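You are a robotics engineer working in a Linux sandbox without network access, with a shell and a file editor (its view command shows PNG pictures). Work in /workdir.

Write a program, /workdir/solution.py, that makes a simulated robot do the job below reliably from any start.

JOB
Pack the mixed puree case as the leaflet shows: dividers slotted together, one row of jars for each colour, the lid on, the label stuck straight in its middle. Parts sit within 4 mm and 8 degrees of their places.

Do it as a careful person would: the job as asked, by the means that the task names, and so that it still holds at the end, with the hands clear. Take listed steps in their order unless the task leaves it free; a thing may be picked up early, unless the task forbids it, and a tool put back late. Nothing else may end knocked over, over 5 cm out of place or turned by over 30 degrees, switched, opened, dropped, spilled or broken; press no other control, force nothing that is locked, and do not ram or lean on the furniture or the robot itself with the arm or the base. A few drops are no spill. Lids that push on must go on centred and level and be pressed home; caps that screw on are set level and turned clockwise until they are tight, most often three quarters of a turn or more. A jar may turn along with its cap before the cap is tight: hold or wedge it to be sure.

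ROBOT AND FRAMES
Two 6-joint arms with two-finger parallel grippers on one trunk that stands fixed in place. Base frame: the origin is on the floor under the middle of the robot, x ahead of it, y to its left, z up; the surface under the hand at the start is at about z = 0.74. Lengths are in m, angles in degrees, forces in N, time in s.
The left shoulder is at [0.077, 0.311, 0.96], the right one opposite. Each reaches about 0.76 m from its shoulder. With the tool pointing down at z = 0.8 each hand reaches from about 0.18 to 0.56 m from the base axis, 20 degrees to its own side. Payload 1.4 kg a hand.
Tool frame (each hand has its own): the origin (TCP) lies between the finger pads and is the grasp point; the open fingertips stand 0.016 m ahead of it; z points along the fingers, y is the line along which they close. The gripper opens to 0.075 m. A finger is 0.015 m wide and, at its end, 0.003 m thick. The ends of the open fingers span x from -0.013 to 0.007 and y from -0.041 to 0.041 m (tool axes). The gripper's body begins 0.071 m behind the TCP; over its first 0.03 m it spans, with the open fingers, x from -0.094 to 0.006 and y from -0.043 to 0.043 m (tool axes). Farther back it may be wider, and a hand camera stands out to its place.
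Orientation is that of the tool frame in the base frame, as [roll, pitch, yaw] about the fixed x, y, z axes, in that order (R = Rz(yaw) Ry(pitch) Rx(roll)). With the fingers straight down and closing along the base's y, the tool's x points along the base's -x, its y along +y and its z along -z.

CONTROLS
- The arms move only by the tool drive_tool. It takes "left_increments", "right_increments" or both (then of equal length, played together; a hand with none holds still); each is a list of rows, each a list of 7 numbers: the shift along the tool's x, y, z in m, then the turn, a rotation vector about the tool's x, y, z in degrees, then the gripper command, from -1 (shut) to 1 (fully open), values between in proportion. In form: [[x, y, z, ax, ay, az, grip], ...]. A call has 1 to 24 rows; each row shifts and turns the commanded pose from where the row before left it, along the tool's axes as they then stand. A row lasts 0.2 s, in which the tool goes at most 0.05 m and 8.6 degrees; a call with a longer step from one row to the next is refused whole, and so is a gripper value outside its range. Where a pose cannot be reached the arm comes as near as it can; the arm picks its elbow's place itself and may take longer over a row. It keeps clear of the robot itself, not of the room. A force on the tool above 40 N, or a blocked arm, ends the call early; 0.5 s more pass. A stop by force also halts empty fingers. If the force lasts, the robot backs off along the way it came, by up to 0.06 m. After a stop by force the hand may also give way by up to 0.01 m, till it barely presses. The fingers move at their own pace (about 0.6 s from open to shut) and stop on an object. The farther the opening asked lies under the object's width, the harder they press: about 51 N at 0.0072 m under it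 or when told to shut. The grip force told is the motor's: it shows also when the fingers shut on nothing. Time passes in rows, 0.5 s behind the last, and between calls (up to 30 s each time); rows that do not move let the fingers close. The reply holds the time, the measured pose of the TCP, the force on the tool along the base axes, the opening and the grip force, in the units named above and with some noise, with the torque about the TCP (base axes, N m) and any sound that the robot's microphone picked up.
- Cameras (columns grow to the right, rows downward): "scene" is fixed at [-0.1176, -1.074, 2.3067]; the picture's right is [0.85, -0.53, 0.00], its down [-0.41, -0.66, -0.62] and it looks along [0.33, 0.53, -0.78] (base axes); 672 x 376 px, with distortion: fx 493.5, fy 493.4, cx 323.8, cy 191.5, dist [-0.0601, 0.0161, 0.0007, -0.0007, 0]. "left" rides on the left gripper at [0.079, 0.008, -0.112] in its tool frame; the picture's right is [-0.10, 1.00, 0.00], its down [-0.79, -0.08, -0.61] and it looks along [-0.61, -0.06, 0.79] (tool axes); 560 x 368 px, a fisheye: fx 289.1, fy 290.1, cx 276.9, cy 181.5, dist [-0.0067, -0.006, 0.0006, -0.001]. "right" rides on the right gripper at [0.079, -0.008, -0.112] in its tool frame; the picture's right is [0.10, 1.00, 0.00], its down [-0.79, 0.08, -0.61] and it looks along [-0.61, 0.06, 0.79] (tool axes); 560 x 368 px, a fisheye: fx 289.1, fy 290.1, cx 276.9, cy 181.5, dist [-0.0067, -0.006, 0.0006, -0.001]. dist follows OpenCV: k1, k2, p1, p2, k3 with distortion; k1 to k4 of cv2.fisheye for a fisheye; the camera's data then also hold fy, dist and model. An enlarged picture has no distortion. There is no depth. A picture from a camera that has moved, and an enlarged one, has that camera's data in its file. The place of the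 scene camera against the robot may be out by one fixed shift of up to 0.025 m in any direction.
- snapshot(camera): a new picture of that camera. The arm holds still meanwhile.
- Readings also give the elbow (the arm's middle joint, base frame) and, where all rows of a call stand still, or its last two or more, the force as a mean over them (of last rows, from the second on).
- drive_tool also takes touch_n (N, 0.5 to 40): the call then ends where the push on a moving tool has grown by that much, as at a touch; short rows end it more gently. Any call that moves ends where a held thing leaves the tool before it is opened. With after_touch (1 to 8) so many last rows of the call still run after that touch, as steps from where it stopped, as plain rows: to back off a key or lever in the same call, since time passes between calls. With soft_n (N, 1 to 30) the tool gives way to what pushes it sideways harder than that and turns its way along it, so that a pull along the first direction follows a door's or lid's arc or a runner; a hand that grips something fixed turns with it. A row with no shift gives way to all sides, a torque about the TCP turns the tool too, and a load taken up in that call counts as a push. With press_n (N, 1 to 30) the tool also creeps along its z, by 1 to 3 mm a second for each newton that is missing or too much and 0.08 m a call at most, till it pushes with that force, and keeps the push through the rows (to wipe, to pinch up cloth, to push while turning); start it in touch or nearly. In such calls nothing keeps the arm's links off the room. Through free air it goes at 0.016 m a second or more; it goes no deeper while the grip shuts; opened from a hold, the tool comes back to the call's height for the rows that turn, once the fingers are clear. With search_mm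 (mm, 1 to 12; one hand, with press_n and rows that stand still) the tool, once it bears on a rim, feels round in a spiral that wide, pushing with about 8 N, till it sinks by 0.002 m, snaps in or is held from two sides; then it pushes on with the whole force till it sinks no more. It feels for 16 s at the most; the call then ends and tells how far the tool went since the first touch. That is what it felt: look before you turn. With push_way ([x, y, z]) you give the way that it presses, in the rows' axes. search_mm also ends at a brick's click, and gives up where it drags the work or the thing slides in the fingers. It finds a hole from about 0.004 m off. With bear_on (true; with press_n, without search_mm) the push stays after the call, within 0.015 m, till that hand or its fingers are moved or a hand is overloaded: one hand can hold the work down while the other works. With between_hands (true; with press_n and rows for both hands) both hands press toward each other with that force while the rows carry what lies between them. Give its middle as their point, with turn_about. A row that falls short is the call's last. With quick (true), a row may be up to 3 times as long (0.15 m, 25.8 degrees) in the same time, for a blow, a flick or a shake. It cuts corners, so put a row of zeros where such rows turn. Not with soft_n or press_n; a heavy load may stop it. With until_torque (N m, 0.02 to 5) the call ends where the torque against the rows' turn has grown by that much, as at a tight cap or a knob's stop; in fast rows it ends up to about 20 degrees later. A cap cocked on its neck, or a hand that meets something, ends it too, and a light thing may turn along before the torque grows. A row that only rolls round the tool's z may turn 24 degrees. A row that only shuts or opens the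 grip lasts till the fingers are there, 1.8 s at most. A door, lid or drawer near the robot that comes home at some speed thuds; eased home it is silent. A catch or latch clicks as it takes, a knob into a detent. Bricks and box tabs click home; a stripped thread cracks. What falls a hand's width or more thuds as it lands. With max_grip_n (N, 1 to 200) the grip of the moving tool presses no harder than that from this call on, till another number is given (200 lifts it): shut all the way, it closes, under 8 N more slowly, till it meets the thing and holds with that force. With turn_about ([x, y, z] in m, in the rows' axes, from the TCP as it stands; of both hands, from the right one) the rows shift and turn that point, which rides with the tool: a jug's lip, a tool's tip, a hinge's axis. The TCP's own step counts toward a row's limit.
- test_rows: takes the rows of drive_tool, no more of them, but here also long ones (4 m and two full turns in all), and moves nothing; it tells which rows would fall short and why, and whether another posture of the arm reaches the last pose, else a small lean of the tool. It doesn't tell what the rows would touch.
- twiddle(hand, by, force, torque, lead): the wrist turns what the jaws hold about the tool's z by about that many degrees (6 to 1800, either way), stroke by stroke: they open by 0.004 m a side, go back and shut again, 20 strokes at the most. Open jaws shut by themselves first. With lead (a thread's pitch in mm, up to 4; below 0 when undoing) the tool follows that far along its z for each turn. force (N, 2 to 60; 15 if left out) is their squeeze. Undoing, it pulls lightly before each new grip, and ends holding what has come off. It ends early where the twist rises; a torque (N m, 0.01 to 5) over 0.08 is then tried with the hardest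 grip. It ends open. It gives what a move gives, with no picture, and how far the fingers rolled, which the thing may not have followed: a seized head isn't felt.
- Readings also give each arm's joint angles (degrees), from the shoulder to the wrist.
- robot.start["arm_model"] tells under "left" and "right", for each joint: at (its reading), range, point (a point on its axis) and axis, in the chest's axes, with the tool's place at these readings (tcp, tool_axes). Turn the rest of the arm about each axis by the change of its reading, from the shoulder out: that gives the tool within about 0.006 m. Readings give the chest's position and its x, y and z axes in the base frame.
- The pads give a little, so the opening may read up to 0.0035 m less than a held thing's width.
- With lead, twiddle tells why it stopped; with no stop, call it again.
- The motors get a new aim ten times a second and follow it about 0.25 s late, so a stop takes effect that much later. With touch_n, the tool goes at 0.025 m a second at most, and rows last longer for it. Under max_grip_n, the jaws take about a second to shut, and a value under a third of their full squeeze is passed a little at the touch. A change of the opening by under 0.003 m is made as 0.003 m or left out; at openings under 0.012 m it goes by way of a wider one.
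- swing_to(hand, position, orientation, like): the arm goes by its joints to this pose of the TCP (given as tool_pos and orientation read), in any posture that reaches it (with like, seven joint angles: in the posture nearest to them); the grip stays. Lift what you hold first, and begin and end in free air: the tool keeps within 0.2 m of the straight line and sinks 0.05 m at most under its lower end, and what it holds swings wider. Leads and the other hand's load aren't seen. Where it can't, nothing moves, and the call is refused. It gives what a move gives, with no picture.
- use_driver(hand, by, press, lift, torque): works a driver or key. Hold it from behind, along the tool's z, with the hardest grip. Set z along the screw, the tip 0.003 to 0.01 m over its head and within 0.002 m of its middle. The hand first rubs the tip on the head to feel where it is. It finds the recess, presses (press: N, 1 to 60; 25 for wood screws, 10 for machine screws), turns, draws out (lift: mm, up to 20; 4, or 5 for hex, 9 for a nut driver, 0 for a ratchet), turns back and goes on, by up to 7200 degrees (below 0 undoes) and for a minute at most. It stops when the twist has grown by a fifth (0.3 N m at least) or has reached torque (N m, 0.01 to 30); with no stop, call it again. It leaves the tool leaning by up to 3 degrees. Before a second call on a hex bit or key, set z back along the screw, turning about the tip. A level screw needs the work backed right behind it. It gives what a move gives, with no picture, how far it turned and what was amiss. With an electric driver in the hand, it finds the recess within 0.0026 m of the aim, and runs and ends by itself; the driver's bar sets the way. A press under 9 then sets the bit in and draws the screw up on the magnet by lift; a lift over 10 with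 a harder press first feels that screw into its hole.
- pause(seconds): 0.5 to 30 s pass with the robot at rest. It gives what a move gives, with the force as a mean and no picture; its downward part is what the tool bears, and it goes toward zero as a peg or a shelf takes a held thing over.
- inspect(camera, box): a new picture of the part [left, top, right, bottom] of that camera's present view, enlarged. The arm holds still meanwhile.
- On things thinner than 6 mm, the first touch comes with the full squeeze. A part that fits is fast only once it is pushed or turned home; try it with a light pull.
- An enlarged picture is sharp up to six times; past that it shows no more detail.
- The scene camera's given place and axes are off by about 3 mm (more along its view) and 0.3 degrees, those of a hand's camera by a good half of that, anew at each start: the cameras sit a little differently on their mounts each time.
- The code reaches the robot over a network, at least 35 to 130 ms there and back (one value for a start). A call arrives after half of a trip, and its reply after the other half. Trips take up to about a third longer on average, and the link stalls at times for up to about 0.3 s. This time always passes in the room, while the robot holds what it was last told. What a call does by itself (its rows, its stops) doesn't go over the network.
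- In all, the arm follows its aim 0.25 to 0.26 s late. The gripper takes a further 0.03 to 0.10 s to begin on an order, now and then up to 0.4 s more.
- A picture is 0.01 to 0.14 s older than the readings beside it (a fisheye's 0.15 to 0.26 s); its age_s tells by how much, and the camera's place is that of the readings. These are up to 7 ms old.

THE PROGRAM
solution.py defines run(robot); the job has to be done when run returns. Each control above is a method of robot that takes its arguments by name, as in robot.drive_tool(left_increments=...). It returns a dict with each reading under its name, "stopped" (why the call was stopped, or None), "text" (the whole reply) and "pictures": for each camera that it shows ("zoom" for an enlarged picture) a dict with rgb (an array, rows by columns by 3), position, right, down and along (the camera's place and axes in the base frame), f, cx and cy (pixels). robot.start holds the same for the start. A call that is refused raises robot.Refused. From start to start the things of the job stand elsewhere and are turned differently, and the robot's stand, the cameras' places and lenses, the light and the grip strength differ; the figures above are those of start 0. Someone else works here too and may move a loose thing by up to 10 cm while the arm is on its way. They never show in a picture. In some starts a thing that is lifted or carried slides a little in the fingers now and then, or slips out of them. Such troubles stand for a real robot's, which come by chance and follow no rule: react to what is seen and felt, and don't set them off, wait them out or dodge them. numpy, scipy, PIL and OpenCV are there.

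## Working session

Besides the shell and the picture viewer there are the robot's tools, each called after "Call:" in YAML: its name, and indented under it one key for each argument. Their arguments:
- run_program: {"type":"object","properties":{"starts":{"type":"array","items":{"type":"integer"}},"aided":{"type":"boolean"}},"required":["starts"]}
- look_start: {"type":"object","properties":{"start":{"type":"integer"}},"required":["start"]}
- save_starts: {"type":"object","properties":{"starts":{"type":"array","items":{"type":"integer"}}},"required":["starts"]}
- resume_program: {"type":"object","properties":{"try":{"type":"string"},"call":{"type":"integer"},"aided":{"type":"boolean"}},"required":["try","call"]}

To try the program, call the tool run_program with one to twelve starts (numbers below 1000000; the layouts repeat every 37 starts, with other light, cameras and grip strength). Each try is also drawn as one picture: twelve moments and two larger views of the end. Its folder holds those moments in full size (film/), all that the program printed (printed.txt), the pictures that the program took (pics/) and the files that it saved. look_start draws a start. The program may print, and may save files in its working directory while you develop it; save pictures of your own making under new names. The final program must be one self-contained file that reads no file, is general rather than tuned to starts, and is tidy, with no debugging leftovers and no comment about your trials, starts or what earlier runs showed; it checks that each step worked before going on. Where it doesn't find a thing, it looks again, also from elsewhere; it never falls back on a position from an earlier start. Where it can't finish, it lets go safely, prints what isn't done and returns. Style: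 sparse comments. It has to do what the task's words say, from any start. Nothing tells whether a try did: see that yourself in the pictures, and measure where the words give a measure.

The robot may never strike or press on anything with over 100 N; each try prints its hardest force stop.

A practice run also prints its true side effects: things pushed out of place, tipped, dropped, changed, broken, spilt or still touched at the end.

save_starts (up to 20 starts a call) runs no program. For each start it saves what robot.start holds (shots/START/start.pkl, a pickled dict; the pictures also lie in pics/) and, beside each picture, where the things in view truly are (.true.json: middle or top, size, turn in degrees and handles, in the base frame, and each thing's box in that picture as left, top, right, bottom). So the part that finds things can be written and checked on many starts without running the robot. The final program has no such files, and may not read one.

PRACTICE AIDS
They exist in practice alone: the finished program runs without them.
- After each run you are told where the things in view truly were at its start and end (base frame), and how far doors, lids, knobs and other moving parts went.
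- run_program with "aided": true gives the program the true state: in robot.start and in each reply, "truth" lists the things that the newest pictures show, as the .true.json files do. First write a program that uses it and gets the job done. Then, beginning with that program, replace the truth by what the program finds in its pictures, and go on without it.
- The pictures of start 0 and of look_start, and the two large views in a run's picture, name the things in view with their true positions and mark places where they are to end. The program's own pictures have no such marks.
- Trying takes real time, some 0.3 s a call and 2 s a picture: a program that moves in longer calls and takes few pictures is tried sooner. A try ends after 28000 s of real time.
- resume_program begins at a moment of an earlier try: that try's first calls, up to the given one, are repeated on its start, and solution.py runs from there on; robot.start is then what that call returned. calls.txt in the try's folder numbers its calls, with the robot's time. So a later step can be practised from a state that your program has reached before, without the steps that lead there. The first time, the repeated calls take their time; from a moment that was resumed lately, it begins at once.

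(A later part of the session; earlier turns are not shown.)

```bash
cd /workdir/src; cat bench.py job.py
```

```text
D = np.radians
TIP, TOE = pose([-.001, 0, .016]), pose([.006, 0, .016])
HALF_TURN = pose(R=rz(np.pi))
ROUGH = np.diag([.007, .007, .01, .04, .04, .05]) ** 2
TRUNK = block(-.3, .08, -.1, .1, 0, 1.6), block(-.3, .164, -.36, .36, 0, .86)
VIEWS = sorted((abs(dl) / 20 + abs(dt) / 40 + abs(dd) / .06 + (22 - off) / 12, dl, dt, dd, off) for dl in range(-25, 50, 5)
               for dt in range(-120, 121, 15) for dd in (0, -.04, .04, .08, .14, .2) for off in (22, 12))
WIDE = [(.28, .45, 1., 8, 8), (.44, .32, .99, 5, 10), (.28, .14, 1., -12, 8)]
MORE = [(.42, .46, .98, -45, 15), (.42, .12, .98, 35, 15), (.54, .3, .98, -15, 22), (.36, .3, 1., 50, 12), (.36, .3, 1., -50, 12)]


def yaw_of(T):
    return np.arctan2(T[1, 0], T[0, 0])


def radial(hand, P):
    return np.arctan2(P[1] - .3 * SIDE[hand], P[0] - .06)


def raised(T, by):
    return shifted(T, [0, 0, by])


def joint_path(hand, stops):
    path = []
    for p, q in zip(stops, stops[1:]):
        far = np.linalg.norm(fk(hand, q)[:3, 3] - fk(hand, p)[:3, 3])
        n = int(max(abs(q - p).max() / .09, far / .03)) + 2
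        s = np.arange(1, n + 1) / n
        path += [p + (q - p) * k for k in .5 * s + .5 * s * s * (3 - 2 * s)]


class Bench:
    """Knows where things are, and moves the arms among them."""

    def __init__(self, robot):
        self.robot = robot
        self.arms = {hand: Arm(robot, hand) for hand in SIDE}
        self.left, self.right = self.arms['left'], self.arms['right']
        self.left.partner, self.right.partner = self.right, self.left
        self.cal = Calibration(self.arms)
        self.strips = [Strip(i) for i in range(5)]
        self.case, self.rack, self.lid, self.label = Case(), Rack(self.strips), Lid(), Label()
        self.jars, self.standing, self.packed, self.margin = [], [], {}, .06
        self.surveyed = self.lid_on = self.closed = self.stuck = False
        self.troubles = 0

    def where(self, thing):
        if thing in self.packed:
            return self.where(self.case) @ self.packed[thing]
        if thing is self.case and self.closed:
            return raised(self.where(self.lid), TABLE - self.lid.z)
        if thing in self.rack.strips:
            return self.where(self.rack) @ thing.in_rack
        return self.cal.place(thing.name)

    def stand(self, thing, T, spread=.008):
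        self.cal.put(thing.name, pose([*T[:2, 3], thing.z], T[:3, :3]), spread, height=thing.lift)
        if thing not in self.standing:
            self.standing.append(thing)

    def room(self, arm, skip=(), alone=False, coming=()):
        """What is in a hand's way; with the other arm, also at its coming poses, unless alone."""
        things = self.standing + list(self.packed) + (self.rack.strips if self.rack in self.standing else [])
        things = [(t, self.where(t)) for t in things if t not in skip]
        blocks = [(T, s) for t, T in things if not isinstance(t, Jar) for s in t.solids]
        if 'label' in self.cal.slots:
            blocks.append((self.cal.place('label'), DISPENSER))
        blocks += [(pose(), solid) for solid in TRUNK]
        other = arm.partner
        postures = [] if alone else [other.link()] + [other.solve(T)[0] for T in coming]
        balls = [ball for q in postures for ball in (*thinned(self.balls(other, q)), *arm_balls(other.hand, q))]
        return Room(blocks, [T[:3, 3] for t, T in things if isinstance(t, Jar)], balls)

    def balls(self, arm, q):
        own = hand_balls(arm.hand, round(arm.opening * 1000))
        if arm.held:
            own = np.r_[own, carry(arm.in_hand, outline_balls(arm.held.solids))]
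        return carry(true_tool(arm.hand, q, arm.err), own)

    def gap(self, arm, room, q):
        balls = self.balls(arm, q)
        return min(room.gap(np.r_[balls, arm_balls(arm.hand, q)]), shoulder_gap(arm.hand, balls))

    def leeway(self, arm, room, T, opening):
        balls = carry(T, hand_balls(arm.hand, round(opening * 1000)))
        return min(room.gap(balls), shoulder_gap(arm.hand, balls))

    def fits(self, arm, room, T, opening, margin):
        return self.leeway(arm, room, T, opening) > margin

    def allows(self, arm, room, T, opening, margin):
        if not (self.reaches(arm, T) and self.fits(arm, room, T, opening, margin)):
            return False
        return room.gap(arm_balls(arm.hand, arm.solve(T)[0])) > 0

    def reaches(self, arm, T, rise=0., margin=None):
        return ik(arm.hand, T)[1] > -.5 and all(arm.solve(raised(T, z))[1] > (margin or self.margin) for z in {0., rise})

    def take(self, arm, thing):
        T = inv(arm.tool()) @ self.where(thing)
        if isinstance(thing, Jar):
            T[1, 3] -= apply(T, [0, 0, .062])[1]
        arm.held, arm.in_hand, arm.first = thing, T, (self.picture(arm), T)

    def measure_held(self, shot):
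        arm = shot.arm
        T = arm.held.held(arm.first[0], shot, arm.first[1])
        if T is not None:
            arm.in_hand = T
        return T is not None

    def line_up(self, arm):
        """Measure the held thing and the case in one picture; else the other hand looks for the case."""
        shot, other = self.picture(arm), arm.partner
        self.measure_held(shot)
        spread = self.cal.P.copy()
        self.cal.loosen('case')
        if not self.check(shot, self.case, .5):
            self.cal.P = spread
            seen = self.check(self.look(other, self.where(self.case)[:3, 3] + [0, 0, .06], .3, 0, 40), self.case, .45)
            self.park(other)
            if not seen:
                raise Trouble('the case is not where it was')

    def feel_down(self, arm, goal, heights, point, offsets, step=.004):
        """Lower goal(height, offset) from the first height past the second to the third; gives the offset that went in."""
        start, past, end = heights
        for k, offset in enumerate(offsets):
            arm.line(goal(start, offset), .004)
            arm.settle(goal(start, offset), .001, point, 3 * (k > 0))
            now = arm.sink(lambda height: goal(height, offset), start, end, point, step)
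            if now < past:
                return offset
            LOG('note', 'caught', arm.held.name, now, np.multiply(offset, 1e3))
            start = now + .007
            arm.line(goal(start, offset), .003)
        raise Caught(f'the {arm.held.name} is caught on its way')

    def let_go(self, arm, opening):
        arm.held = None
        arm.fingers(opening, rows=3)

    def put_back(self, arm):
        """Set the held thing down by the way it came."""
        free, *way = arm.came
        self.travel(arm, way[-1])
        arm.through(way[::-1], .005)
        self.let_go(arm, arm.opening + .016)
        arm.line(free, .006)

    def press(self, points, depth, drag=(0, 0, 0)):
        """Press on some points with the shut fingers of a hand that reaches them all."""
        for arm, tilt in sorted(product((self.right, self.left), (16, 24, 32, 40, 48, 56)), key=lambda way: way[1]):
            R = aim(radial(arm.hand, np.mean(points, 0)), D(tilt))
            poses = [pose(P, R) @ inv(TOE) for P in points]
            if all(self.reaches(arm, raised(T, -depth), depth + .04) for T in poses):
                break
        else:
            raise Trouble('no hand reaches the place to press on')
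        self.park(arm.partner)
        arm.fingers(0, 20)
        self.travel(arm, raised(poses[0], .03))
        for T in poses:
            arm.line(raised(T, .008), .008)
            arm.through([raised(T, -depth), shifted(raised(T, -depth), drag)], .003, 3)
            LOG('press', arm.miss(T, TOE[:3, 3])[0] * 1e3)
            arm.line(raised(arm.tool(), .01), .004)
        arm.line(raised(arm.tool(), .03), .008)
        arm.fingers(.075)

    def travel(self, arm, T):
        """Go to a pose by the joints, round whatever is in the way."""
        if not arm.synced:
            arm.sync()
        (b, space), a, A = arm.solve(T), arm.link(), arm.tool()
        if space < -.05:
            raise Trouble('a pose is out of reach')
        room = self.room(arm)
        need = min(.02, self.gap(arm, room, a) - .002, self.gap(arm, room, b) - .002)
        yaw = (a[0] + b[0]) / 2
        hub = pose([.06 + .34 * np.cos(yaw), .3 * SIDE[arm.hand] + .34 * np.sin(yaw), .98], aim(yaw, .4))
        straight = [pose(A[:3, 3] + s * (T - A)[:3, 3], between(A, T, s)[:3, :3]) for s in np.arange(1, 7) / 7]

        def routes():
            for rise, middle in product((0, .04, .08, .12), ([], [hub], straight)):
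                vias = [raised(P, rise) for P in [A][:rise > 0] + middle + [T][:rise > 0]]
                yield joint_path(arm.hand, [a] + [q for q, space in map(arm.solve, vias) if space > 0] + [b])
            rng = np.random.default_rng(0)
            for _ in range(150):
                bow = np.sin(np.linspace(0, np.pi, len(best) + 1))[1:, None] ** rng.uniform(.6, 1.5) * rng.normal(0, .12, 6)
                yield np.clip(best + bow, np.minimum(LO + .05, best), np.maximum(np.minimum(HI - .05, FOLDED), best))
        best, widest = None, -1
        for path in routes():
            gap = min(self.gap(arm, room, q) for q in path)
            if gap > widest:
                best, widest = path, gap
            if widest >= need:
                break
        if widest < min(need, .004) - .002:
            raise Trouble('there is no free way for the arm')
        arm.follow(best, still=2)

    def post(self, arm, x, y, z, heading, tilt):
        side = SIDE[arm.hand]
        return pose([x, y * side, z], aim(D(heading) * side, D(tilt)))

    def park(self, arm):
        T = arm.came[-1] if arm.held in (self.lid, self.label) else self.post(arm, *WIDE[0])
        if np.linalg.norm(arm.tool()[:3, 3] - T[:3, 3]) > .03:
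            self.travel(arm, T)

    def withdraw(self, arm):
        """Lift a hand straight up until it is clear of everything."""
        for _ in range(6):
            T = raised(arm.tool(), .025)
            if self.gap(arm, self.room(arm, alone=True), arm.link()) > .02 or not self.reaches(arm, T):
                return
            room = self.room(arm)
            if ball_gap(thinned(self.balls(arm, arm.solve(T)[0])), room.balls) < .02:
                return
            arm.line(T, .008)

    def picture(self, arm):
        return Shot(self.robot.snapshot(camera=arm.hand)['pictures'][arm.hand], arm)

    def viewpoints(self, arm, P, dist, turn, lean, coming=()):
        """Free poses that show a point from about that distance, side and slant, the best first, with their costs."""
        room = self.room(arm, coming=coming)
        for cost, dl, dt, dd, off in VIEWS:
            h, l = radial(arm.hand, P) + D(turn + dt), D(lean + dl)
            R = aim(h, l - D(off))
            eye = P - (dist + dd) * np.array([np.sin(l) * np.cos(h), np.sin(l) * np.sin(h), -np.cos(l)])
            T = pose(eye - R @ arm.mount[:3, 3], R)
            if l < D(63) and min(T[2, 3], eye[2] - .01) > .855 and self.reaches(arm, T) and room.shows(eye, P) \
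                    and self.gap(arm, room, arm.solve(T)[0]) > .022:
                yield cost, T

    def viewpoint(self, *view):
        for _, T in self.viewpoints(*view):
            return T
        raise Trouble('there is nowhere to look from')

    def look(self, arm, P, dist=.24, turn=0, lean=30):
        self.travel(arm, self.viewpoint(arm, np.asarray(P), dist, turn, lean))
        return self.picture(arm)

    def check(self, shot, thing, share=.6, cover=None):
        """Whether the picture shows a standing thing where it should be; refines all that is known."""
        T, cov = self.cal.expect(shot, thing.name)
        fit = fit_thing(shot, thing, T, 2 * cov, self.room(shot.arm, [thing], True) if isinstance(thing, Jar) else cover)
        ok = bool(fit) and fit['share'] > share and fit['odd'] < 5
        LOG('check', shot.hand, thing.name, fit)
        if ok:
            self.cal.learn(shot, thing.name, fit)
        return ok

    def spot(self, thing, shots):
        """Find a thing anew in some pictures; at first only round where it has stood."""
        known = thing.name in self.cal.slots
        near = self.where(thing)[:2, 3] if known and self.troubles < 2 else None
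        found = [(v, T, shot) for shot in shots for v, T in search(shot, thing.level, thing.pattern, D(thing.yaws), near)]
        fits = []
        for value, T, shot in sorted(found, key=lambda f: -f[0])[:7]:
            T = pose([*T[:2, 3], thing.z], T[:3, :3])
            if known and T[:3, 0] @ self.where(thing)[:3, 0] < 0:
                T = T @ HALF_TURN
            fit = fit_thing(shot, thing, inv(shot.camera()) @ T, ROUGH) if value > thing.likely else None
            LOG('spot', shot.hand, thing.name, fit, value, T)
            if fit and fit['share'] > thing.share:
                fits.append((fit['share'] + value / 2, T, shot, fit))
        if fits:
            _, T, shot, fit = max(fits, key=lambda f: f[0])
            self.stand(thing, T, .03)
            if np.linalg.norm(fit['T'][:3, 3]) < thing.near:
                self.cal.learn(shot, thing.name, fit)
        return bool(fits)

    def seek(self, arm, thing, shots):
        """Find a thing in the given pictures, else from other places."""
        if self.spot(thing, shots):
            return
        for view in WIDE + MORE:
            self.travel(arm, self.post(arm, *view))
            if self.spot(thing, [self.picture(arm)]):
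                return
        raise Trouble(f'the {thing.name} is not to be seen')

    def confirm(self, arm, thing, shot):
        if not self.check(shot, thing):
            self.cal.loosen(thing.name, .007, .05)
            if not self.check(shot, thing, thing.share):
                self.seek(arm, thing, [shot])

    def tour(self, arm, views):
        shots = []
        for view in views:
            self.travel(arm, self.post(arm, *view))
            shots.append(self.picture(arm))
        return shots

    def circle(self, arm, thing, views):
        shots = []
        for turn, lean, dist in views:
            shots.append(self.look(arm, [*self.where(thing)[:2, 3], thing.level], dist, turn, lean))
            self.confirm(arm, thing, shots[-1])
        return shots

    def stand_by(self, eye, thing, point, view, coming):
        """Confirm a thing's place from where the other hand's coming work at a point of it can be watched."""
        eye.fingers(.075)
        self.cal.loosen(thing.name)
        for _ in range(3):
            T = self.viewpoint(eye, apply(self.where(thing), point), *view, coming())
            if np.linalg.norm(difference(eye.tool(), T)[:3]) < .03:
                break
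            self.travel(eye, T)
            self.confirm(eye, thing, self.picture(eye))

    def count_jars(self, shots):
        """List the jars that stand on the table."""
        self.standing = [t for t in self.standing if not isinstance(t, Jar)]
        for colour in Jar.HUES:
            free = [jar for jar in self.jars if jar.colour == colour and jar not in self.packed]
            for value, p, _ in find_jars(shots, colour, 10):
                covered = any((abs(apply(inv(self.where(t)), [*p, 0])[:2]) < [.125, .095]).all()
                              for t in (self.lid, self.case) if t in self.standing)
                if free and value > .55 and not covered:
                    self.stand(free[0], pose([*p, TABLE]))
                    near = sorted(shots, key=lambda s: np.linalg.norm(s.camera()[:2, 3] - p))
                    if sum(self.check(shot, free[0], .62) for shot in near) > (value < .75):
                        free.pop(0)
                    else:
                        self.standing.remove(free[0])
        return all(jar in self.standing or jar in self.packed for jar in self.jars)

    def survey(self):
        left, right = self.left, self.right
        self.jars = [Jar(colour, i) for colour in Jar.HUES for i in range(4)]
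        seen_left = self.tour(left, WIDE[::-1])
        wide = self.tour(right, WIDE)
        left.mount, right.mount = true_mount(seen_left), true_mount(wide)
        self.seek(right, self.case, wide)
        close = self.circle(right, self.case, [(0, 28, .26), (55, 28, .24), (-50, 28, .24), (0, 48, .22), (15, 20, .19)])
        for shot in wide:
            self.check(shot, self.case)
        self.seek(right, self.rack, wide)
        close += self.circle(right, self.rack, [(0, 30, .22)])
        self.seek(right, self.lid, wide + close[-1:])
        self.park(right)
        seen_left += self.circle(left, self.case, [(0, 45, .28), (-40, 45, .28), (35, 35, .26)])
        for shot in seen_left[:3]:
            self.check(shot, self.case)
        seen_left += self.tour(left, MORE[:2])
        self.seek(left, self.label, seen_left)
        seen_left += self.circle(left, self.label, [(0, 35, .18)])
        shots = wide + close + seen_left
        if not self.count_jars(shots):
            shots += self.tour(left, MORE[2:])
            self.count_jars(shots)
        self.park(left)
        C = self.where(self.case)
        self.far_side = np.sign(C[0, 1] + .3 * C[1, 1])
        self.ground = np.array([self.where(t)[:2, 3] for t in self.standing])
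        self.surveyed = True


class Job(Shifting):
    def get_clear(self):
        for arm in sorted(self.arms.values(), key=lambda arm: arm.tool()[2, 3], reverse=self.troubles % 3 < 2):
            self.withdraw(arm)
            self.park(arm)

    def look_again(self):
        free = [arm for arm in (self.right, self.left) if not arm.held]
        close, wide = [], []
        for arm in free:
            arm.fingers(.075)
            self.cal.loosen('case', .004, .03)
            close += self.circle(arm, self.case, [(0, 33, .26), (20, 25, .24)])
            if len(free) == 2:
                wide += self.tour(arm, WIDE + MORE[:2] if self.troubles < 3 else WIDE + MORE)
            self.park(arm)
        if wide:
            self.count_cells(close)
            self.count_jars(close + wide)

    def take_stock(self):
        """Look at whatever is unknown or may have changed, and make room for the work."""
        if self.troubles:
            self.get_clear()
        if self.lid_on:
            return
        if self.surveyed:
            self.look_again()
        else:
            self.survey()
        self.arrange()
        if not (self.left.held or self.right.held):
            self.unblock()

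    def undone(self):
        parts = [thing.name for thing in self.strips + self.jars if thing not in self.packed]
        return parts + ['lid'] * (not self.closed) + ['label'] * (not self.stuck)

    def next_step(self):
        if any(strip not in self.packed for strip in self.strips):
            return self.pack_strip
        if any(jar not in self.packed for jar in self.jars):
            return self.pack_jar
        return self.stick_label if self.closed else self.close_case

    def attempt(self, step):
        """Run a step; gives what went wrong, if anything."""
        try:
            step()
        except (RuntimeError, ValueError, LookupError, TypeError, cv2.error, self.robot.Refused) as why:
            LOG('note', 'trouble', str(why) if isinstance(why, Trouble) else traceback.format_exc())
            return str(why) or 'an unforeseen fault'
        return None

    def work(self):
        """Take the steps in their order; after trouble, take stock and go on. Gives the reason for giving up."""
        why, fewest = not self.surveyed, 99
        for _ in range(90):
            LOG('state', self)
            why = why and self.attempt(self.take_stock) or self.attempt(self.next_step())
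            if self.stuck:
                return None
            if why:
                self.troubles += 1
            elif len(self.undone()) < fewest:
                self.troubles, fewest = 0, len(self.undone())
            if self.troubles > 6:
                return why
        return 'the work does not get on'

    def finish(self):
        """Set down what is held, and take both hands away."""
        for self.troubles in range(3):
            self.attempt(self.get_clear)
            for arm in self.arms.values():
                if arm.held:
                    self.attempt(lambda: self.put_back(arm))
            if not (self.attempt(self.get_clear) or self.left.held or self.right.held):
                return


def run(robot):
    job = Job(robot)
    LOG('job', job)
    why = job.work()
    job.finish()
    if why:
        print(f'Not done: {", ".join(job.undone())}. Gave up because {why}.')
```

```bash
cd /workdir/src; cat jars.py lid.py
```

```text
PAD = pose([-.004, 0, .008])
TILTS = (8, 16, 24, 32, 40, 48, 56, 64)
WIDE_JAWS, EASED_JAWS = .064, .048
AROUND = np.array([(0, 0), (3.5, 0), (-3.5, 0), (0, 3), (0, -3), (6.5, 0), (-6.5, 0)]) / 1000


def on_cap(P, heading, tilt):
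    """The hand's pose on the cap of a jar that stands at P."""
    lowest = min(.008 / np.cos(D(tilt)), .01 / np.sin(D(tilt)))
    return pose(np.add(P, [0, 0, .0562 + lowest]), aim(heading, D(tilt))) @ inv(PAD)


class Jars(Dividers):
    """Carries the jars into their cells, by way of the table where no one arm can."""

    def cells(self, colour):
        c = self.case
        row = self.far_side * (1 - list(Jar.HUES).index(colour))
        return [pose([(i - 1.5) * c.PITCH, row * c.PITCH, c.FLOOR]) for i in range(4)]

    def holds(self, arm, room, P, opening, drops=(0,), rise=.095):
        """For each tilt, the best way to hold a jar at P: its cost, heading and height."""
        for tilt in TILTS if np.hypot(P[0] - .06, P[1] - .3 * SIDE[arm.hand]) < .73 else ():
            best = 9,
            for turn in sorted(range(-90, 91, 10), key=abs):
                heading = radial(arm.hand, P) + D(turn)
                T = on_cap(P, heading, tilt)
                cost = abs(turn) / 90 + abs(tilt - 16) / 30
                if cost > best[0] or not self.reaches(arm, T, rise):
                    continue
                for drop in drops:
                    gap = self.leeway(arm, room, raised(T, drop), opening)
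                    if gap > .0008:
                        best = min(best, (cost + drop / .006 + .003 / gap, heading, drop))
            if len(best) == 3:
                yield (arm, tilt), best

    def picks(self, jar, P=None):
        P = self.where(jar)[:3, 3] if P is None else P
        return dict(way for arm in self.arms.values() for way in self.holds(arm, self.room(arm, [jar], True), P, WIDE_JAWS + .004))

    def puts(self, cell):
        P = (self.where(self.case) @ cell)[:3, 3]
        for arm in (self.right, self.left):
            yield from self.holds(arm, self.room(arm, alone=True), P, EASED_JAWS - .002, np.arange(0, .019, .003), .09)

    def free_spots(self, jar):
        """Clear places on the table, well inside the ground that the job's things stood on."""
        room = self.room(self.left, [jar], True)
        hull = ConvexHull(self.ground).equations
        spots = [np.array([x, y, TABLE]) for x in np.arange(.25, .63, .025) for y in np.arange(-.45, .5, .025)]
        return [P for P in spots if (hull[:, :2] @ P[:2] + hull[:, 2]).max() < 0
                and room.gap(np.array([[*P[:2], z, .0255] for z in (.75, .79)]), 0) > .035]

    def plan_detour(self, jar, picks, puts):
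        """A spot where one hold can set the jar down and another can take it on."""
        def rough(P):
            return min(max(np.hypot(P[0] - .06, P[1] - .3 * SIDE[arm.hand]), .38) for arm, _ in picks) ** 2 + \
                min(max(np.hypot(P[0] - .06, P[1] - .3 * SIDE[arm.hand]), .38) for arm, _ in puts) ** 2
        plans = []
        for P in sorted(self.free_spots(jar), key=rough)[:40:2]:
            there = self.picks(jar, P)
            first, second = [[(ways[k][0] + there[k][0], k) for k in ways if k in there] for ways in (picks, puts)]
            if first and second:
                cost, key = min(first, key=lambda way: way[0])
                plans.append((cost + min(way[0] for way in second), key, P, there[key][1]))
            if len(plans) == 4:
                break
        return min(plans, key=lambda plan: plan[0])[1:] if plans else None

    def lift_jar(self, arm, jar, heading, tilt):
        def grip(shot, share):
            self.cal.loosen(jar.name)
            if not self.check(shot, jar, share):
                raise Trouble(f'the {jar.name} is not where it was')
            return on_cap(self.where(jar)[:3, 3], heading, tilt)
        self.park(arm.partner)
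        arm.fingers(WIDE_JAWS)
        P = self.where(jar)[:3, 3]
        shot = self.look(arm, P + [0, 0, .05], .19, np.degrees(heading - radial(arm.hand, P)), min(tilt + 25, 60))
        self.travel(arm, raised(grip(shot, .55), .035))
        arm.line(raised(grip(self.picture(arm), .4), .002), .008)
        T = grip(self.picture(arm), .4)
        arm.settle(T, .0015)
        LOG('on cap', arm.miss(T)[0] * 1e3)
        width = arm.fingers(0, 50, 4)
        LOG('width', width)
        if not .04 < width < .047:
            arm.fingers(WIDE_JAWS, rows=3)
            raise Trouble(f'the fingers missed the cap of the {jar.name}')
        self.take(arm, jar)
        self.standing.remove(jar)
        arm.came = [raised(T, .04), T, raised(T, .09)]
        arm.line(raised(arm.tool(), .09), .012)

    def upright(self, arm, P, heading):
        """The hand's pose that has the held jar standing at P."""
        axis = arm.in_hand[:3, 2]
        tilt = np.arctan2(-axis[0], -axis[2])
        R = aim(heading, tilt)
        return pose(P - R @ arm.in_hand[:3, 3], R)

    def cell_jar(self, arm, jar, cell, heading, drop):
        def goal(height, offset=(0, 0)):
            return self.upright(arm, apply(self.where(self.case) @ cell, [*offset, height]), heading)
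        self.travel(arm, goal(.088))
        inward = -np.sign(cell[:2, 3]) * (abs(cell[:2, 3]) > .05)
        around = AROUND @ rz(yaw_of(self.where(self.case)) - heading)[:2, :2]
        for offsets in (around[:3], around):
            self.line_up(arm)
            try:
                self.feel_down(arm, goal, (.08, .066, .063), arm.in_hand[:3, 3], offsets + .002 * inward)
                self.feel_down(arm, goal, (.06, max(drop + .003, .018), drop), arm.in_hand[:3, 3], offsets - .001 * inward)
                break
            except Caught:
                arm.line(goal(.088), .006)
        else:
            raise Trouble(f'the {jar.name} does not go into its cell')
        self.packed[jar] = cell
        self.let_go(arm, EASED_JAWS)
        self.cal.loosen('case')
        arm.line(raised(arm.tool(), .06), .01)
        shot = self.look(arm, self.where(jar)[:3, 3] + [0, 0, .068], .24, 0, 30)
        self.confirm(arm, self.case, shot)
        if not jar.shows_cap(shot, self.where(jar)):
            raise Trouble(f'the {jar.name} is not seen in its cell')

    def stand_jar(self, arm, jar, P, heading):
        self.travel(arm, self.upright(arm, P + [0, 0, .088], heading))
        self.measure_held(self.picture(arm))
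        arm.through([self.upright(arm, P + [0, 0, z], heading) for z in (.012, -.001)], .007)
        self.let_go(arm, WIDE_JAWS)
        self.stand(jar, pose(P))
        arm.line(raised(arm.tool(), .06), .01)
        if not self.check(self.picture(arm), jar, .55):
            raise Trouble(f'the {jar.name} does not stand where it was put')

    def open_cells(self, colour):
        return [c for c in self.cells(colour) if not any(np.allclose(c, T) for T in self.packed.values())]

    def count_cells(self, shots):
        """Bring the list of packed jars in line with the caps that are seen in the cells."""
        for colour in Jar.HUES:
            jars = [jar for jar in self.jars if jar.colour == colour and jar not in (self.left.held, self.right.held)]
            known = [self.packed.pop(jar) for jar in jars if jar in self.packed]
            jars.sort(key=lambda jar: jar in self.standing)
            for cell in self.cells(colour):
                seen = {jars[0].shows_cap(shot, self.where(self.case) @ cell) for shot in shots} if jars else {False}
                if True in seen or (False not in seen and any(np.allclose(cell, T) for T in known)):
                    self.packed[jars.pop(0)] = cell
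        self.standing = [thing for thing in self.standing if thing not in self.packed]

    def unload_jar(self, arm):
        """Find a cell, else a free spot, for the jar that a hand still holds."""
        jar, axis = arm.held, arm.in_hand[:3, 2]
        key = arm, min(TILTS, key=lambda tilt: abs(D(tilt) - np.arctan2(-axis[0], -axis[2])))
        ways = [(puts[key], cell) for cell in self.open_cells(jar.colour) for puts in [dict(self.puts(cell))] if key in puts]
        if ways and self.troubles < 2:
            way, cell = min(ways, key=lambda w: w[0])
            return self.cell_jar(arm, jar, cell, *way[1:])
        for P in sorted(self.free_spots(jar), key=lambda P: np.linalg.norm(P - arm.tool()[:3, 3])):
            there = self.picks(jar, P)
            if key in there:
                return self.stand_jar(arm, jar, P, there[key][1])
        raise Trouble(f'there is nowhere to put the {jar.name}')

    def pack_jar(self):
        """Bring the next jar into its row, or a step nearer to it."""
        for arm in self.arms.values():
            if arm.held:
                return self.unload_jar(arm)
        colour = next(jar.colour for jar in self.jars if jar not in self.packed)
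        jars = [jar for jar in self.standing if isinstance(jar, Jar) and jar.colour == colour]
        if not jars:
            raise Trouble(f'a {colour} jar is not to be seen')
        cells = self.open_cells(colour)
        picks, puts = [self.picks(jar) for jar in jars], [dict(self.puts(cell)) for cell in cells]
        best = [[min(((a[k][0] + b[k][0], k) for k in a if k in b), key=lambda way: way[0], default=(15, None))
                 for b in puts] for a in picks]
        costs = np.array([[way[0] for way in row] for row in best])
        i, j = min(zip(*linear_sum_assignment(costs)), key=lambda pair: costs[pair] + 50 * (not picks[pair[0]]))
        key = best[i][j][1]
        if key:
            LOG('direct', jars[i].name, key[0].hand, key[1], picks[i][key], puts[j][key], cells[j][:2, 3] * 1e3)
            self.lift_jar(key[0], jars[i], picks[i][key][1], key[1])
            self.cell_jar(key[0], jars[i], cells[j], *puts[j][key][1:])
            return
        plan = picks[i] and puts[j] and self.plan_detour(jars[i], picks[i], puts[j])
        if not plan:
            raise Trouble(f'there is no way to bring the {jars[i].name} to its cell')
        key, P, heading = plan
        LOG('detour', jars[i].name, key[0].hand, key[1], P * 1e3)
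        self.lift_jar(key[0], jars[i], picks[i][key][1], key[1])
        self.stand_jar(key[0], jars[i], P, heading)


LID_DEEP, DIPS = .017, D([12, 18, 24, 30, 36, 42])
IN_GRIP = np.diag([.004, .004, .004, .09, .05, .05]) ** 2


def on_skirt(hinge, turn, roll, dip=0., half=Lid.H / 2):
    """The hand's pose with the skirt's lower edge on its lower finger, dipped about that edge."""
    return hinge @ pose(R=ry(dip) @ rz(turn)) @ pose([LID_DEEP, 0, half], pinch(0, 0, roll)) @ pose([.003, 0, -.016])


def lid_grips():
    """Places on the skirt's lower edge (x points inward) with the hand's turn and roll there."""
    lid, body = Room([(pose(), Lid.solids[0])], [], []), hand_balls('right', 40)
    for k, (a, b) in enumerate([(Lid.B, Lid.A), (Lid.A, Lid.B)] * 2):
        for along, turn, roll in product(np.linspace(.02 - b, b - .02, 2 * int(b / .03)), D(range(-45, 46, 15)), D([90, -90])):
            grip = pose(R=rz((k + 1) * np.pi / 2)) @ pose([-a, along, -Lid.H]), turn, roll
            if lid.gap(carry(on_skirt(*grip), body[body[:, 3] > 0]), -1) > .008:
                yield grip


def lid_jaws(dip):
    """The opening at which both fingers touch the level lid."""
    return (Lid.H + LID_DEEP * np.sin(dip)) / np.cos(dip)


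def backed(T, by, up=0.):
    return shifted(T, [*-by * T[:2, 2] / np.hypot(*T[:2, 2]), up])


class Closing(Jars):
    """Takes the lid by its edge, hooks the far corner on the case and lets it down."""

    def lid_path(self, in_hand, seat, slope):
        """The hand's poses: beside the case, over it, dipped, hooked, let down and drawn away."""
        corner = np.sign(inv(in_hand)[:2, 3])
        far = pose([*-corner * [Lid.A - Lid.WALL, Lid.B - Lid.WALL], -Lid.H])
        lean = rotmat(slope * np.r_[corner[::-1] * [Lid.A, -Lid.B], 0] / np.hypot(Lid.A, Lid.B))
        poses = [self.where(self.case) @ seat @ pose([*-corner * np.add(Case.OUTER, out), height - Lid.WALL], lean) @ inv(in_hand @ far)
                 for height, out in ((.025, -.03), (.012, .005), (-.016, .005), (-.016, -.002), (-.025, -.002))]
        return poses + [backed(poses[-1], .035, .004)]

    def lid_puts(self, in_hand, room=None):
        """The ways to put the held lid on: cost, seat and slope."""
        arm, room = self.right, room or self.room(self.right, alone=True)
        for F in (pose(), HALF_TURN):
            seat = pose([0, 0, Case.H + Lid.WALL]) @ F
            for slope in D([9, 11, 13, 16]):
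                path = self.lid_path(in_hand, seat, slope)
                if all(self.allows(arm, room, T, .036, .001) for T in path):
                    yield slope / D(5) + .05 / min(arm.solve(T)[1] for T in path), seat, slope
                    break

    def lid_approach(self, grip, dip):
        """The hand's poses: above and beside the skirt, level with it, round it."""
        L = self.where(self.lid)
        T, inward = L @ on_skirt(*grip, dip, lid_jaws(dip) / 2), (L @ grip[0])[:3, 0]
        return [shifted(T, [0, 0, up] - back * inward) for back, up in ((.03, .05), (.028, .002), (0, 0))]

    def lid_lift(self, grip, dip, slope):
        """The hand's poses that raise the lid's edge until the lid lies flat between the fingers."""
        poses = []
        for s in np.linspace(0, 1, 4):
            hinge = grip[0] @ pose([.16 * (1 - np.cos(s * slope)), 0, .16 * np.sin(s * slope)])
            poses.append(self.where(self.lid) @ on_skirt(hinge, *grip[1:], dip + s * (slope - dip), lid_jaws((1 - s) * dip) / 2))
        return poses + [raised(poses[-1], .05 + .1 * slope)]

    def lid_pick(self, room, grip):
        """The least dips of the hand for taking the lid by a grip and for carrying it off, or None."""
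        for dip in DIPS:
            if all(self.allows(self.right, room, T, lid_jaws(dip) + .012, .002) for T in self.lid_approach(grip, dip)[::-1]):
                for slope in DIPS:
                    if all(self.allows(self.right, room, T, .04, .002) for T in self.lid_lift(grip, dip, slope)):
                        return dip, slope
                return None
        return None

    def lid_holds(self):
        room = self.room(self.right, [self.lid, self.case, *self.strips, *self.jars], True)
        return [grip for grip in lid_grips() if self.lid_pick(room, grip)]

    def lid_plans(self, holds):
        room = self.room(self.right, [self.lid], True)
        for grip in holds:
            put = min((way[0] for way in self.lid_puts(inv(on_skirt(*grip)), room)), default=None)
            dips = put and self.lid_pick(room, grip)
            if dips:
                yield put + sum(dips) / D(15) + abs(grip[1]), grip, *dips

    def fetch_lid(self):
        arm = self.right
        arm.fingers(.075)
        self.stand(self.lid, self.where(self.lid), .002 if self.lid in self.standing else .01)
        self.circle(arm, self.lid, [(20, 30, .28), (0, 40, .24)])
        plan = min(self.lid_plans(self.lid_holds()), key=lambda plan: plan[0], default=None)
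        if plan is None:
            raise Trouble('there is no way to take the lid to the case')
        self.lift_lid(*plan[1:])

    def lift_lid(self, grip, dip, slope):
        arm = self.right
        LOG('note', 'lid plan', self.where(self.lid) @ grip[0], np.degrees([*grip[1:], dip, slope]))
        arm.fingers(lid_jaws(dip) + .012)
        self.travel(arm, self.lid_approach(grip, dip)[0])
        if not self.check(self.picture(arm), self.lid, .4):
            raise Trouble('the lid is not where it was')
        _, beside, T = self.lid_approach(grip, dip)
        arm.line(beside, .008)
        arm.settle(beside, .0015)
        arm.line(T, .004)
        arm.settle(T, .0015)
        try:
            if arm.fingers(0, 9, 5) < .022:
                raise Trouble('the fingers missed the lid')
        except Trouble:
            arm.fingers(lid_jaws(dip) + .012, rows=3)
            arm.line(beside, .008)
            raise
        LOG('pinched', arm.opening, lid_jaws(dip))
        path = self.lid_lift(grip, dip, slope)
        arm.held, arm.in_hand, arm.came = self.lid, inv(on_skirt(*grip)), [beside] + path
        self.standing.remove(self.lid)
        arm.through(path[1:-1], .006)
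        arm.fingers(0, 25, 3)
        arm.line(path[-1], .01)

    def watch(self, arm, shot, spread):
        """Measure how a hand holds its thing, in a picture from the other hand."""
        fit = fit_thing(shot, arm.held, inv(shot.camera()) @ arm.tool() @ arm.in_hand, seen_from(arm.in_hand, spread))
        LOG('watch', arm.held.name, fit)
        if not fit or fit['share'] < .5:
            raise Trouble(f'the {arm.held.name} is not seen in the hand')
        arm.in_hand = inv(arm.tool()) @ shot.camera() @ fit['T']

    def put_lid(self):
        arm, eye = self.right, self.left
        ways = list(self.lid_puts(arm.in_hand))
        if not ways:
            raise Trouble('the lid does not reach the case')
        _, seat, slope = min(ways, key=lambda way: way[0])

        def goal(k):
            return self.lid_path(arm.in_hand, seat, slope)[k]
        corner = -np.sign(inv(arm.in_hand)[:3, 3]) * [Lid.A, Lid.B, 0]
        rise = .04 * self.reaches(arm, goal(0), .04)
        self.stand_by(eye, self.case, (0, 0, .09), (.32, 0, 42), lambda: [raised(goal(0), rise), goal(4)])
        self.travel(arm, raised(goal(0), rise))
        shot = self.picture(eye)
        self.watch(arm, shot, IN_GRIP)
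        cover = Room([(arm.tool() @ arm.in_hand, Lid.solids[0])], [], [])
        if not self.check(shot, self.case, .5, cover) and not self.troubles:
            raise Trouble('the case is not seen under the lid')
        try:
            arm.through([goal(0), goal(1)], .008)
            self.watch(arm, self.picture(eye), IN_GRIP / 9)
            arm.settle(goal(1), .002, apply(arm.in_hand, corner))
            for k in (2, 3, 4):
                arm.line(goal(k), .003)
                LOG('lid', k, arm.miss(goal(k), apply(arm.in_hand, corner))[0] * 1e3, arm.miss(goal(k))[0] * 1e3)
            self.let_go(arm, .036)
        finally:
            if not arm.held:
                self.lid.z = self.lid.level = TABLE + Case.H + Lid.WALL
                self.stand(self.lid, self.where(self.case), .003)
                self.lid_on = True
        arm.line(goal(5), .005)
        self.park(eye)
        self.withdraw(arm)

    def lid_corners(self):
        """Where the lid lies on the case: places near its corners, and its shift from the case's middle."""
        arm = self.right
        arm.fingers(.075)
        for turn in (0, 30, -30):
            C = raised(self.where(self.case), Case.H + Lid.WALL)
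            shot = self.look(arm, C[:3, 3], .28, turn, 25)
            spread = np.diag([.005, .005, .009, .06, .05, .03]) ** 2
            fit = fit_thing(shot, self.lid, inv(shot.camera()) @ raised(C, .006), spread)
            LOG('lid on', fit)
            if fit and fit['share'] > .7:
                L = shot.camera() @ fit['T']
                self.stand(self.lid, L, .003)
                return apply(L, [[x, y, 0] for x in (-.1, .1) for y in (-.07, .07)]), (L - C)[:3, 3] * [1, 1, 0]
            if self.spot(self.lid, [shot]):
                self.stand(self.case, self.where(self.lid))
        raise Trouble('the lid is not seen on the case')

    def seat_lid(self):
        """Work the lid down where it rides high, then press it home."""
        self.park(self.left)
        for _ in range(5):
            corners, shift = self.lid_corners()
            LOG('corners', (corners[:, 2] - self.lid.z) * 1e3, shift * 1e3)
            if corners[:, 2].max() < self.lid.z + .004:
                self.press([corners.mean(0)], .014)
                self.closed = self.lid_corners()[0][:, 2].max() < self.lid.z + .003
                if self.closed:
                    return
            else:
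                high = corners[corners[:, 2] > corners[:, 2].max() - .005].mean(0)
                self.press([(high + corners.mean(0)) / 2], .007, -shift * (1 + .004 / (np.linalg.norm(shift) + .001)))
        raise Trouble('the lid does not go home')

    def close_case(self):
        if not self.lid_on:
            if not self.right.held:
                self.fetch_lid()
            self.put_lid()
        self.seat_lid()
```

```bash
cd /workdir/src; cat shift.py strips.py
```

```text
def wall_grips():
    """The hand's poses on the top of the case's walls."""
    c = Case
    places = [(x, (c.B + c.OUTER[1]) / 2, 0) for x in (0, -c.PITCH, c.PITCH, -.09, .09)]
    places += [((c.A + c.OUTER[0]) / 2, y, np.pi / 2) for y in (0, -c.PITCH / 2, c.PITCH / 2, -.06, .06)]
    for (x, y, heading), F, back, tilt in product(places, (pose(), HALF_TURN), (0, np.pi), D([16, 5, 28, 40])):
        yield F @ pose([x, y, c.H - .013], aim(heading + back, tilt)) @ inv(TIP)


class Shifting(Labelling):
    """Slides the case a little where the hands can't do all the work at its place."""

    def imagine(self, case, gone=()):
        """A copy of what is known, with the case at another pose and some things gone from the table."""
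        trial = copy(self)
        trial.cal, trial.packed = copy(self.cal), dict(self.packed)
        trial.standing = [thing for thing in self.standing if thing not in gone]
        trial.cal.x, trial.cal.P = self.cal.x.copy(), self.cal.P.copy()
        trial.cal.put('case', case)
        return trial

    def can_pick(self, jar, gone=()):
        P = self.where(jar)[:3, 3]
        return any(any(self.holds(arm, self.room(arm, [jar, *gone], True), P, WIDE_JAWS + .004)) for arm in self.arms.values())

    def shadowed(self, case, spare=0.):
        """The jars that the case would keep the hands from, at a pose or that much nearer to them."""
        jars = []
        for jar in self.standing:
            way = (self.where(jar) - case)[:3, 3]
            if isinstance(jar, Jar) and np.linalg.norm(way) < .3:
                trial = self.imagine(shifted(case, spare * way / np.linalg.norm(way)))
                trial.margin += 5 * spare
                if not trial.can_pick(jar) and self.can_pick(jar, [self.case, *self.packed]):
                    jars.append(jar)
        return jars

    def workable(self, case, lid_holds, margin, gone=()):
        """Whether all that is left to do can be done with the case at that pose."""
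        trial, arm = self.imagine(case, gone), self.right
        trial.margin = margin
        for strip in self.strips:
            if strip not in trial.packed:
                if not (trial.strip_seats(strip, inv(arm.in_hand)) if arm.held is strip else trial.plan_strip(strip)):
                    return False
                trial.packed[strip] = self.seat(strip)
        trial = trial.imagine(case, self.jars)
        if not (any(trial.lid_puts(arm.in_hand)) if arm.held is self.lid else any(trial.lid_plans(lid_holds))):
            return False
        for colour in Jar.HUES:
            jars = [jar for jar in self.jars if jar.colour == colour and jar not in self.packed]
            trial.packed.update(zip(jars, self.open_cells(colour)))
            for jar in jars:
                cell = trial.packed.pop(jar)
                if not any(trial.puts(cell)):
                    return False
                trial.packed[jar] = cell
        return any(trial.label_plans(raised(case, Case.H + Lid.WALL)))

    def in_the_way(self, case):
        """The things that the case would meet on its way to a pose."""
        balls = np.concatenate([carry(between(self.where(self.case), case, s), outline_balls(Case.solids)) for s in (.25, .5, .75, 1)])
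        met = []
        for thing in self.standing:
            T = self.where(thing)
            if isinstance(thing, Jar):
                if np.hypot(*(balls[:, :2] - T[:2, 3]).T).min() < .04:
                    met.append(thing)
            elif thing is not self.case:
                if (abs(apply(inv(T), balls[:, :3])[:, :2]) < thing.GROUND).all(1).any():
                    met.append(thing)
        return met

    def plan_shift(self, lid_holds, margin):
        """The nearest pose of the case that suits, the jars in its way, and a hand's grip to slide it by."""
        C, load = self.where(self.case), sum(thing.weight for thing in self.packed)
        turns = range(-24, 25, 8) if load < .4 else [0]
        steps = np.array([0, .015, .03, .044, .06, .08, .1, .125, .15, .18])
        moves = [(np.hypot(dx, dy) / .04 + 1.5 * (np.hypot(dx, dy) > .045) + abs(turn) / 25, dx, dy, turn) for turn in turns
                 for dx in np.r_[steps, -steps[1:]] for dy in (0, .03, -.03, .06, -.06, .1, -.1)]
        best = 99, None
        for cost, dx, dy, turn in sorted(moves)[1:]:
            if cost > best[0]:
                break
            T = pose(C[:3, 3] + [dx, dy, 0], rz(D(turn)) @ C[:3, :3])
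            met = self.in_the_way(T)
            if cost + len(met) < best[0] and all(isinstance(thing, Jar) for thing in met) and self.workable(T, lid_holds, margin, met):
                met += [jar for jar in self.shadowed(T, .012) if jar not in met]
                if cost + len(met) < best[0] and self.plan_slide(T, met) and all(self.plan_clear(jar, T) for jar in met):
                    best = cost + len(met), (T, met)
        return best[1]

    def plan_slide(self, case, gone=()):
        """A free hand and its grip on a wall for sliding the case to a pose."""
        C, load, plans = self.where(self.case), sum(thing.weight for thing in self.packed), []
        way = (inv(C) @ case)[:3, 3]
        for arm in self.arms.values():
            rooms = [trial.room(arm, gone, True) for trial in (self, self.imagine(case))]
            for G in wall_grips() if not arm.held else ():
                if all(self.reaches(arm, T @ G, .04) and self.fits(arm, room, T @ G, .02, .001) for T, room in zip((C, case), rooms)):
                    lever = abs(np.cross(way, G[:3, 3])[2]) / (np.linalg.norm(way) + .001)
                    plans.append(((.3 + load) * lever / .03 + .2 / min(arm.solve(T @ G)[1] for T in (C, case)), arm, G))
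        return min(plans, key=lambda plan: plan[0])[1:] if plans else None

    def plan_clear(self, jar, case):
        """A way to stand a jar where the case won't meet it: hand, tilt, heading, spot and heading there."""
        picks, later = self.picks(jar), self.imagine(case)
        clear = {tuple(P) for P in later.free_spots(jar)}
        spots = [P for P in self.free_spots(jar) if picks and tuple(P) in clear]
        for P in sorted(spots, key=lambda P: np.linalg.norm(P - self.where(jar)[:3, 3])):
            there = self.picks(jar, P)
            ways = [(picks[key][0] + there[key][0], key) for key in picks if key in there and not key[0].held]
            if ways and later.picks(jar, P):
                key = min(ways, key=lambda way: way[0])[1]
                return *key, picks[key][1], P, there[key][1]
        return None

    def clear_jar(self, jar, case):
        plan = self.plan_clear(jar, case)
        if plan is None:
            raise Trouble(f'there is nowhere to put the {jar.name}')
        arm, tilt, heading, *there = plan
        LOG('clear', jar.name, there[0] * 1e3)
        self.lift_jar(arm, jar, heading, tilt)
        self.stand_jar(arm, jar, *there)

    def slide_case(self, case):
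        plan = self.plan_slide(case)
        if plan is None:
            raise Trouble('there is no way to slide the case')
        arm, G = plan
        self.park(arm.partner)
        self.cal.loosen('case')
        self.circle(arm, self.case, [(0, 33, .24)])
        C = self.where(self.case)
        LOG('note', 'slide', arm.hand, C, case, G)
        arm.fingers(.02)
        self.travel(arm, raised(C @ G, .04))
        if not self.check(self.picture(arm), self.case, .35):
            raise Trouble('the case is not where it was')
        C = self.where(self.case)
        arm.line(C @ G, .006)
        arm.settle(C @ G, .0015)
        try:
            if not .001 < arm.fingers(0, 40, 4) < .012:
                raise Trouble('the fingers missed the wall of the case')
            arm.line(case @ G, .004)
            LOG('slid', arm.opening, arm.miss(case @ G)[0] * 1e3)
            arm.line(shifted(case @ G, np.clip(arm.miss(case @ G)[0], -.015, .015) * [1, 1, 0]), .003)
            LOG('slid', arm.miss(case @ G)[0] * 1e3)
        finally:
            arm.relax()
            arm.fingers(.02, rows=3)
            self.stand(self.case, arm.tool() @ inv(G))
        arm.line(raised(arm.tool(), .05), .008)
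        arm.fingers(.075)
        self.circle(arm, self.case, [(0, 33, .26), (25, 28, .22)])
        self.park(arm)

    def unblock(self):
        """Move a jar aside that keeps the hands from all jars of the next colour."""
        jars = [jar for jar in self.jars if jar in self.standing]
        due = [jar for jar in jars if jar.colour == jars[0].colour]
        if not any(map(self.can_pick, due)):
            for jar, other in product(due, jars[len(due):]):
                if self.can_pick(jar, [other]) and self.can_pick(other):
                    return self.clear_jar(other, self.where(self.case))

    def arrange(self):
        """See to it that the case stands where the hands can finish it."""
        holds = self.lid_holds() if self.lid in self.standing else []
        for _ in range(4):
            case = self.where(self.case)
            if self.workable(case, holds, .07) and not self.shadowed(case, .002):
                return
            plan = self.plan_shift(holds, .1) or self.plan_shift(holds, .075)
            if not plan:
                return
            case, jars = plan
            for jar in jars:
                self.clear_jar(jar, case)
            self.slide_case(case)


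SIDEWAYS = (0, .0025, -.0025, .005, -.005)


class Dividers(Bench):
    """Takes the strips from their rack and slots them into the case."""

    def seat(self, strip):
        c = self.case
        if strip.long:
            return pose([0, (strip.index - .5) * c.PITCH, c.FLOOR + strip.h])
        return pose([(strip.index - 3) * c.PITCH, 0, c.FLOOR + strip.h], rz(np.pi / 2))

    def strip_seats(self, strip, G):
        """The strip's poses in the case that a hand at G on it can reach, the best first."""
        arm, C = self.right, self.where(self.case)
        seats = [T for T in (self.seat(strip), self.seat(strip) @ HALF_TURN) if self.reaches(arm, C @ T @ G, .09)
                 and self.fits(arm, self.room(arm, [strip], True), C @ T @ G, .012, .003)]
        return sorted(seats, key=lambda T: -arm.solve(raised(C @ T @ G, .05))[1])

    def plan_strip(self, strip):
        """The hand's poses on a strip that also reach its place, the best first."""
        arm, start = self.right, self.where(strip)
        room = self.room(arm, [strip], alone=True)
        options = [(abs(tilt - 13) / 15 + back / .04, tilt, back) for tilt in range(0, 51, 5)
                   for back in ((.016, .0285, .04, .075) if strip.long else (.005, .057))]
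        for (rise, margin), (_, tilt, back) in product(((.085, .06), (.045, .01)), sorted(options)):
            G = pose([-back, 0, -.017], aim(0, D(tilt))) @ inv(TIP)
            if not self.strip_seats(strip, G):
                continue
            grips = [F @ G for F in (pose(), HALF_TURN)
                     if self.reaches(arm, start @ F @ G, rise, margin) and self.fits(arm, room, start @ F @ G, .02, .003)]
            if grips:
                return sorted(grips, key=lambda G: -arm.solve(start @ G)[1])
        return []

    def fetch_strip(self, strip):
        arm = self.right
        arm.fingers(.075)
        self.confirm(arm, self.rack, self.look(arm, self.where(strip)[:3, 3], .2, 0, 28))
        grips = self.plan_strip(strip)
        if not grips:
            raise Trouble(f'the place of the {strip.name} is out of reach')
        G = grips[0]
        arm.fingers(.02)
        self.travel(arm, raised(self.where(strip) @ G, .04))
        if not self.check(self.picture(arm), self.rack, .35):
            raise Trouble('the rack is not where it was')
        T = self.where(strip) @ G
        arm.line(T, .008)
        arm.settle(T, .0012)
        if not .001 < arm.fingers(0, 50, 4) < .005:
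            arm.fingers(.02)
            raise Trouble(f'the fingers missed the {strip.name}')
        self.take(arm, strip)
        self.rack.strips.remove(strip)
        rise = .075 if self.reaches(arm, T, .08, .01) else .04
        arm.came = [raised(T, .04), T, raised(T, rise)]
        arm.line(raised(arm.tool(), rise), .012)

    def slot_strip(self, strip):
        """Dip the near end in, move it to its wall, then level the strip and lower it."""
        arm, rim = self.right, self.case.H - self.case.FLOOR
        seat = max((self.seat(strip) @ F for F in (pose(), HALF_TURN)),
                   key=lambda T: arm.solve(raised(self.where(self.case) @ T @ inv(arm.in_hand), .05))[1])
        near = np.sign(arm.in_hand[0, 0])
        corner = pose([near * strip.a, 0, -strip.h])

        def goal(height, side=0., out=.0005, lean=0.):
            T = self.where(self.case) @ seat @ corner @ pose([near * out, side, height], ry(near * lean))
            return T @ inv(corner) @ inv(arm.in_hand)

        def dipped(height, side=0., out=-.0015):
            return goal(height, side, out, .014 / (2 * strip.a))
        self.travel(arm, dipped(rim + .016))
        self.line_up(arm)
        point = apply(arm.in_hand, corner[:3, 3])
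        side = self.feel_down(arm, dipped, (rim + .008, rim - .002, rim - .005), point, SIDEWAYS, .003)
        arm.through([dipped(rim - .007, side, .0025), goal(rim - .011, side, .002)], .003)
        self.feel_down(arm, goal, (rim - .012, .01, 0), arm.in_hand[:3, 3], SIDEWAYS)
        self.let_go(arm, .014)
        self.packed[strip] = seat
        self.cal.loosen('case')
        arm.line(raised(arm.tool(), .07), .012)

    def seated(self, strip):
        """Whether the strip is seen standing in its grooves; it is pressed down if not."""
        arm = self.right
        arm.fingers(.075)
        for turn in (0, 40, -40):
            shot = self.look(arm, self.where(self.case)[:3, 3] + [0, 0, .06], .22, turn, 25)
            self.confirm(arm, self.case, shot)
            T = self.where(self.case) @ self.seat(strip)
            if strip.shows_top(shot, T, .0015):
                return True
            if strip.shows_top(shot, raised(T, .008), .006):
                self.press(apply(T, [[x * strip.a, 0, 0] for x in (-.4, .4)]), .003)
        return False

    def find_strip(self, strip):
        """A strip that has left the fingers stands in its rack again, or in its grooves."""
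        shot = self.look(self.right, self.where(self.rack)[:3, 3] + [0, 0, .05], .2, 0, 28)
        if strip.shows_top(shot, self.where(self.rack) @ strip.in_rack, .002):
            self.rack.strips.insert(0, strip)
        elif self.seated(strip):
            self.packed[strip] = self.seat(strip)
        else:
            raise Trouble(f'the {strip.name} is neither in its rack nor in its place')

    def pack_strip(self):
        strip = next(s for s in self.strips if s not in self.packed)
        if strip in self.rack.strips:
            self.fetch_strip(strip)
        if not self.right.held:
            return self.find_strip(strip)
        self.slot_strip(strip)
        if not self.seated(strip):
            del self.packed[strip]
            raise Trouble(f'the {strip.name} is not seen in its place')
```

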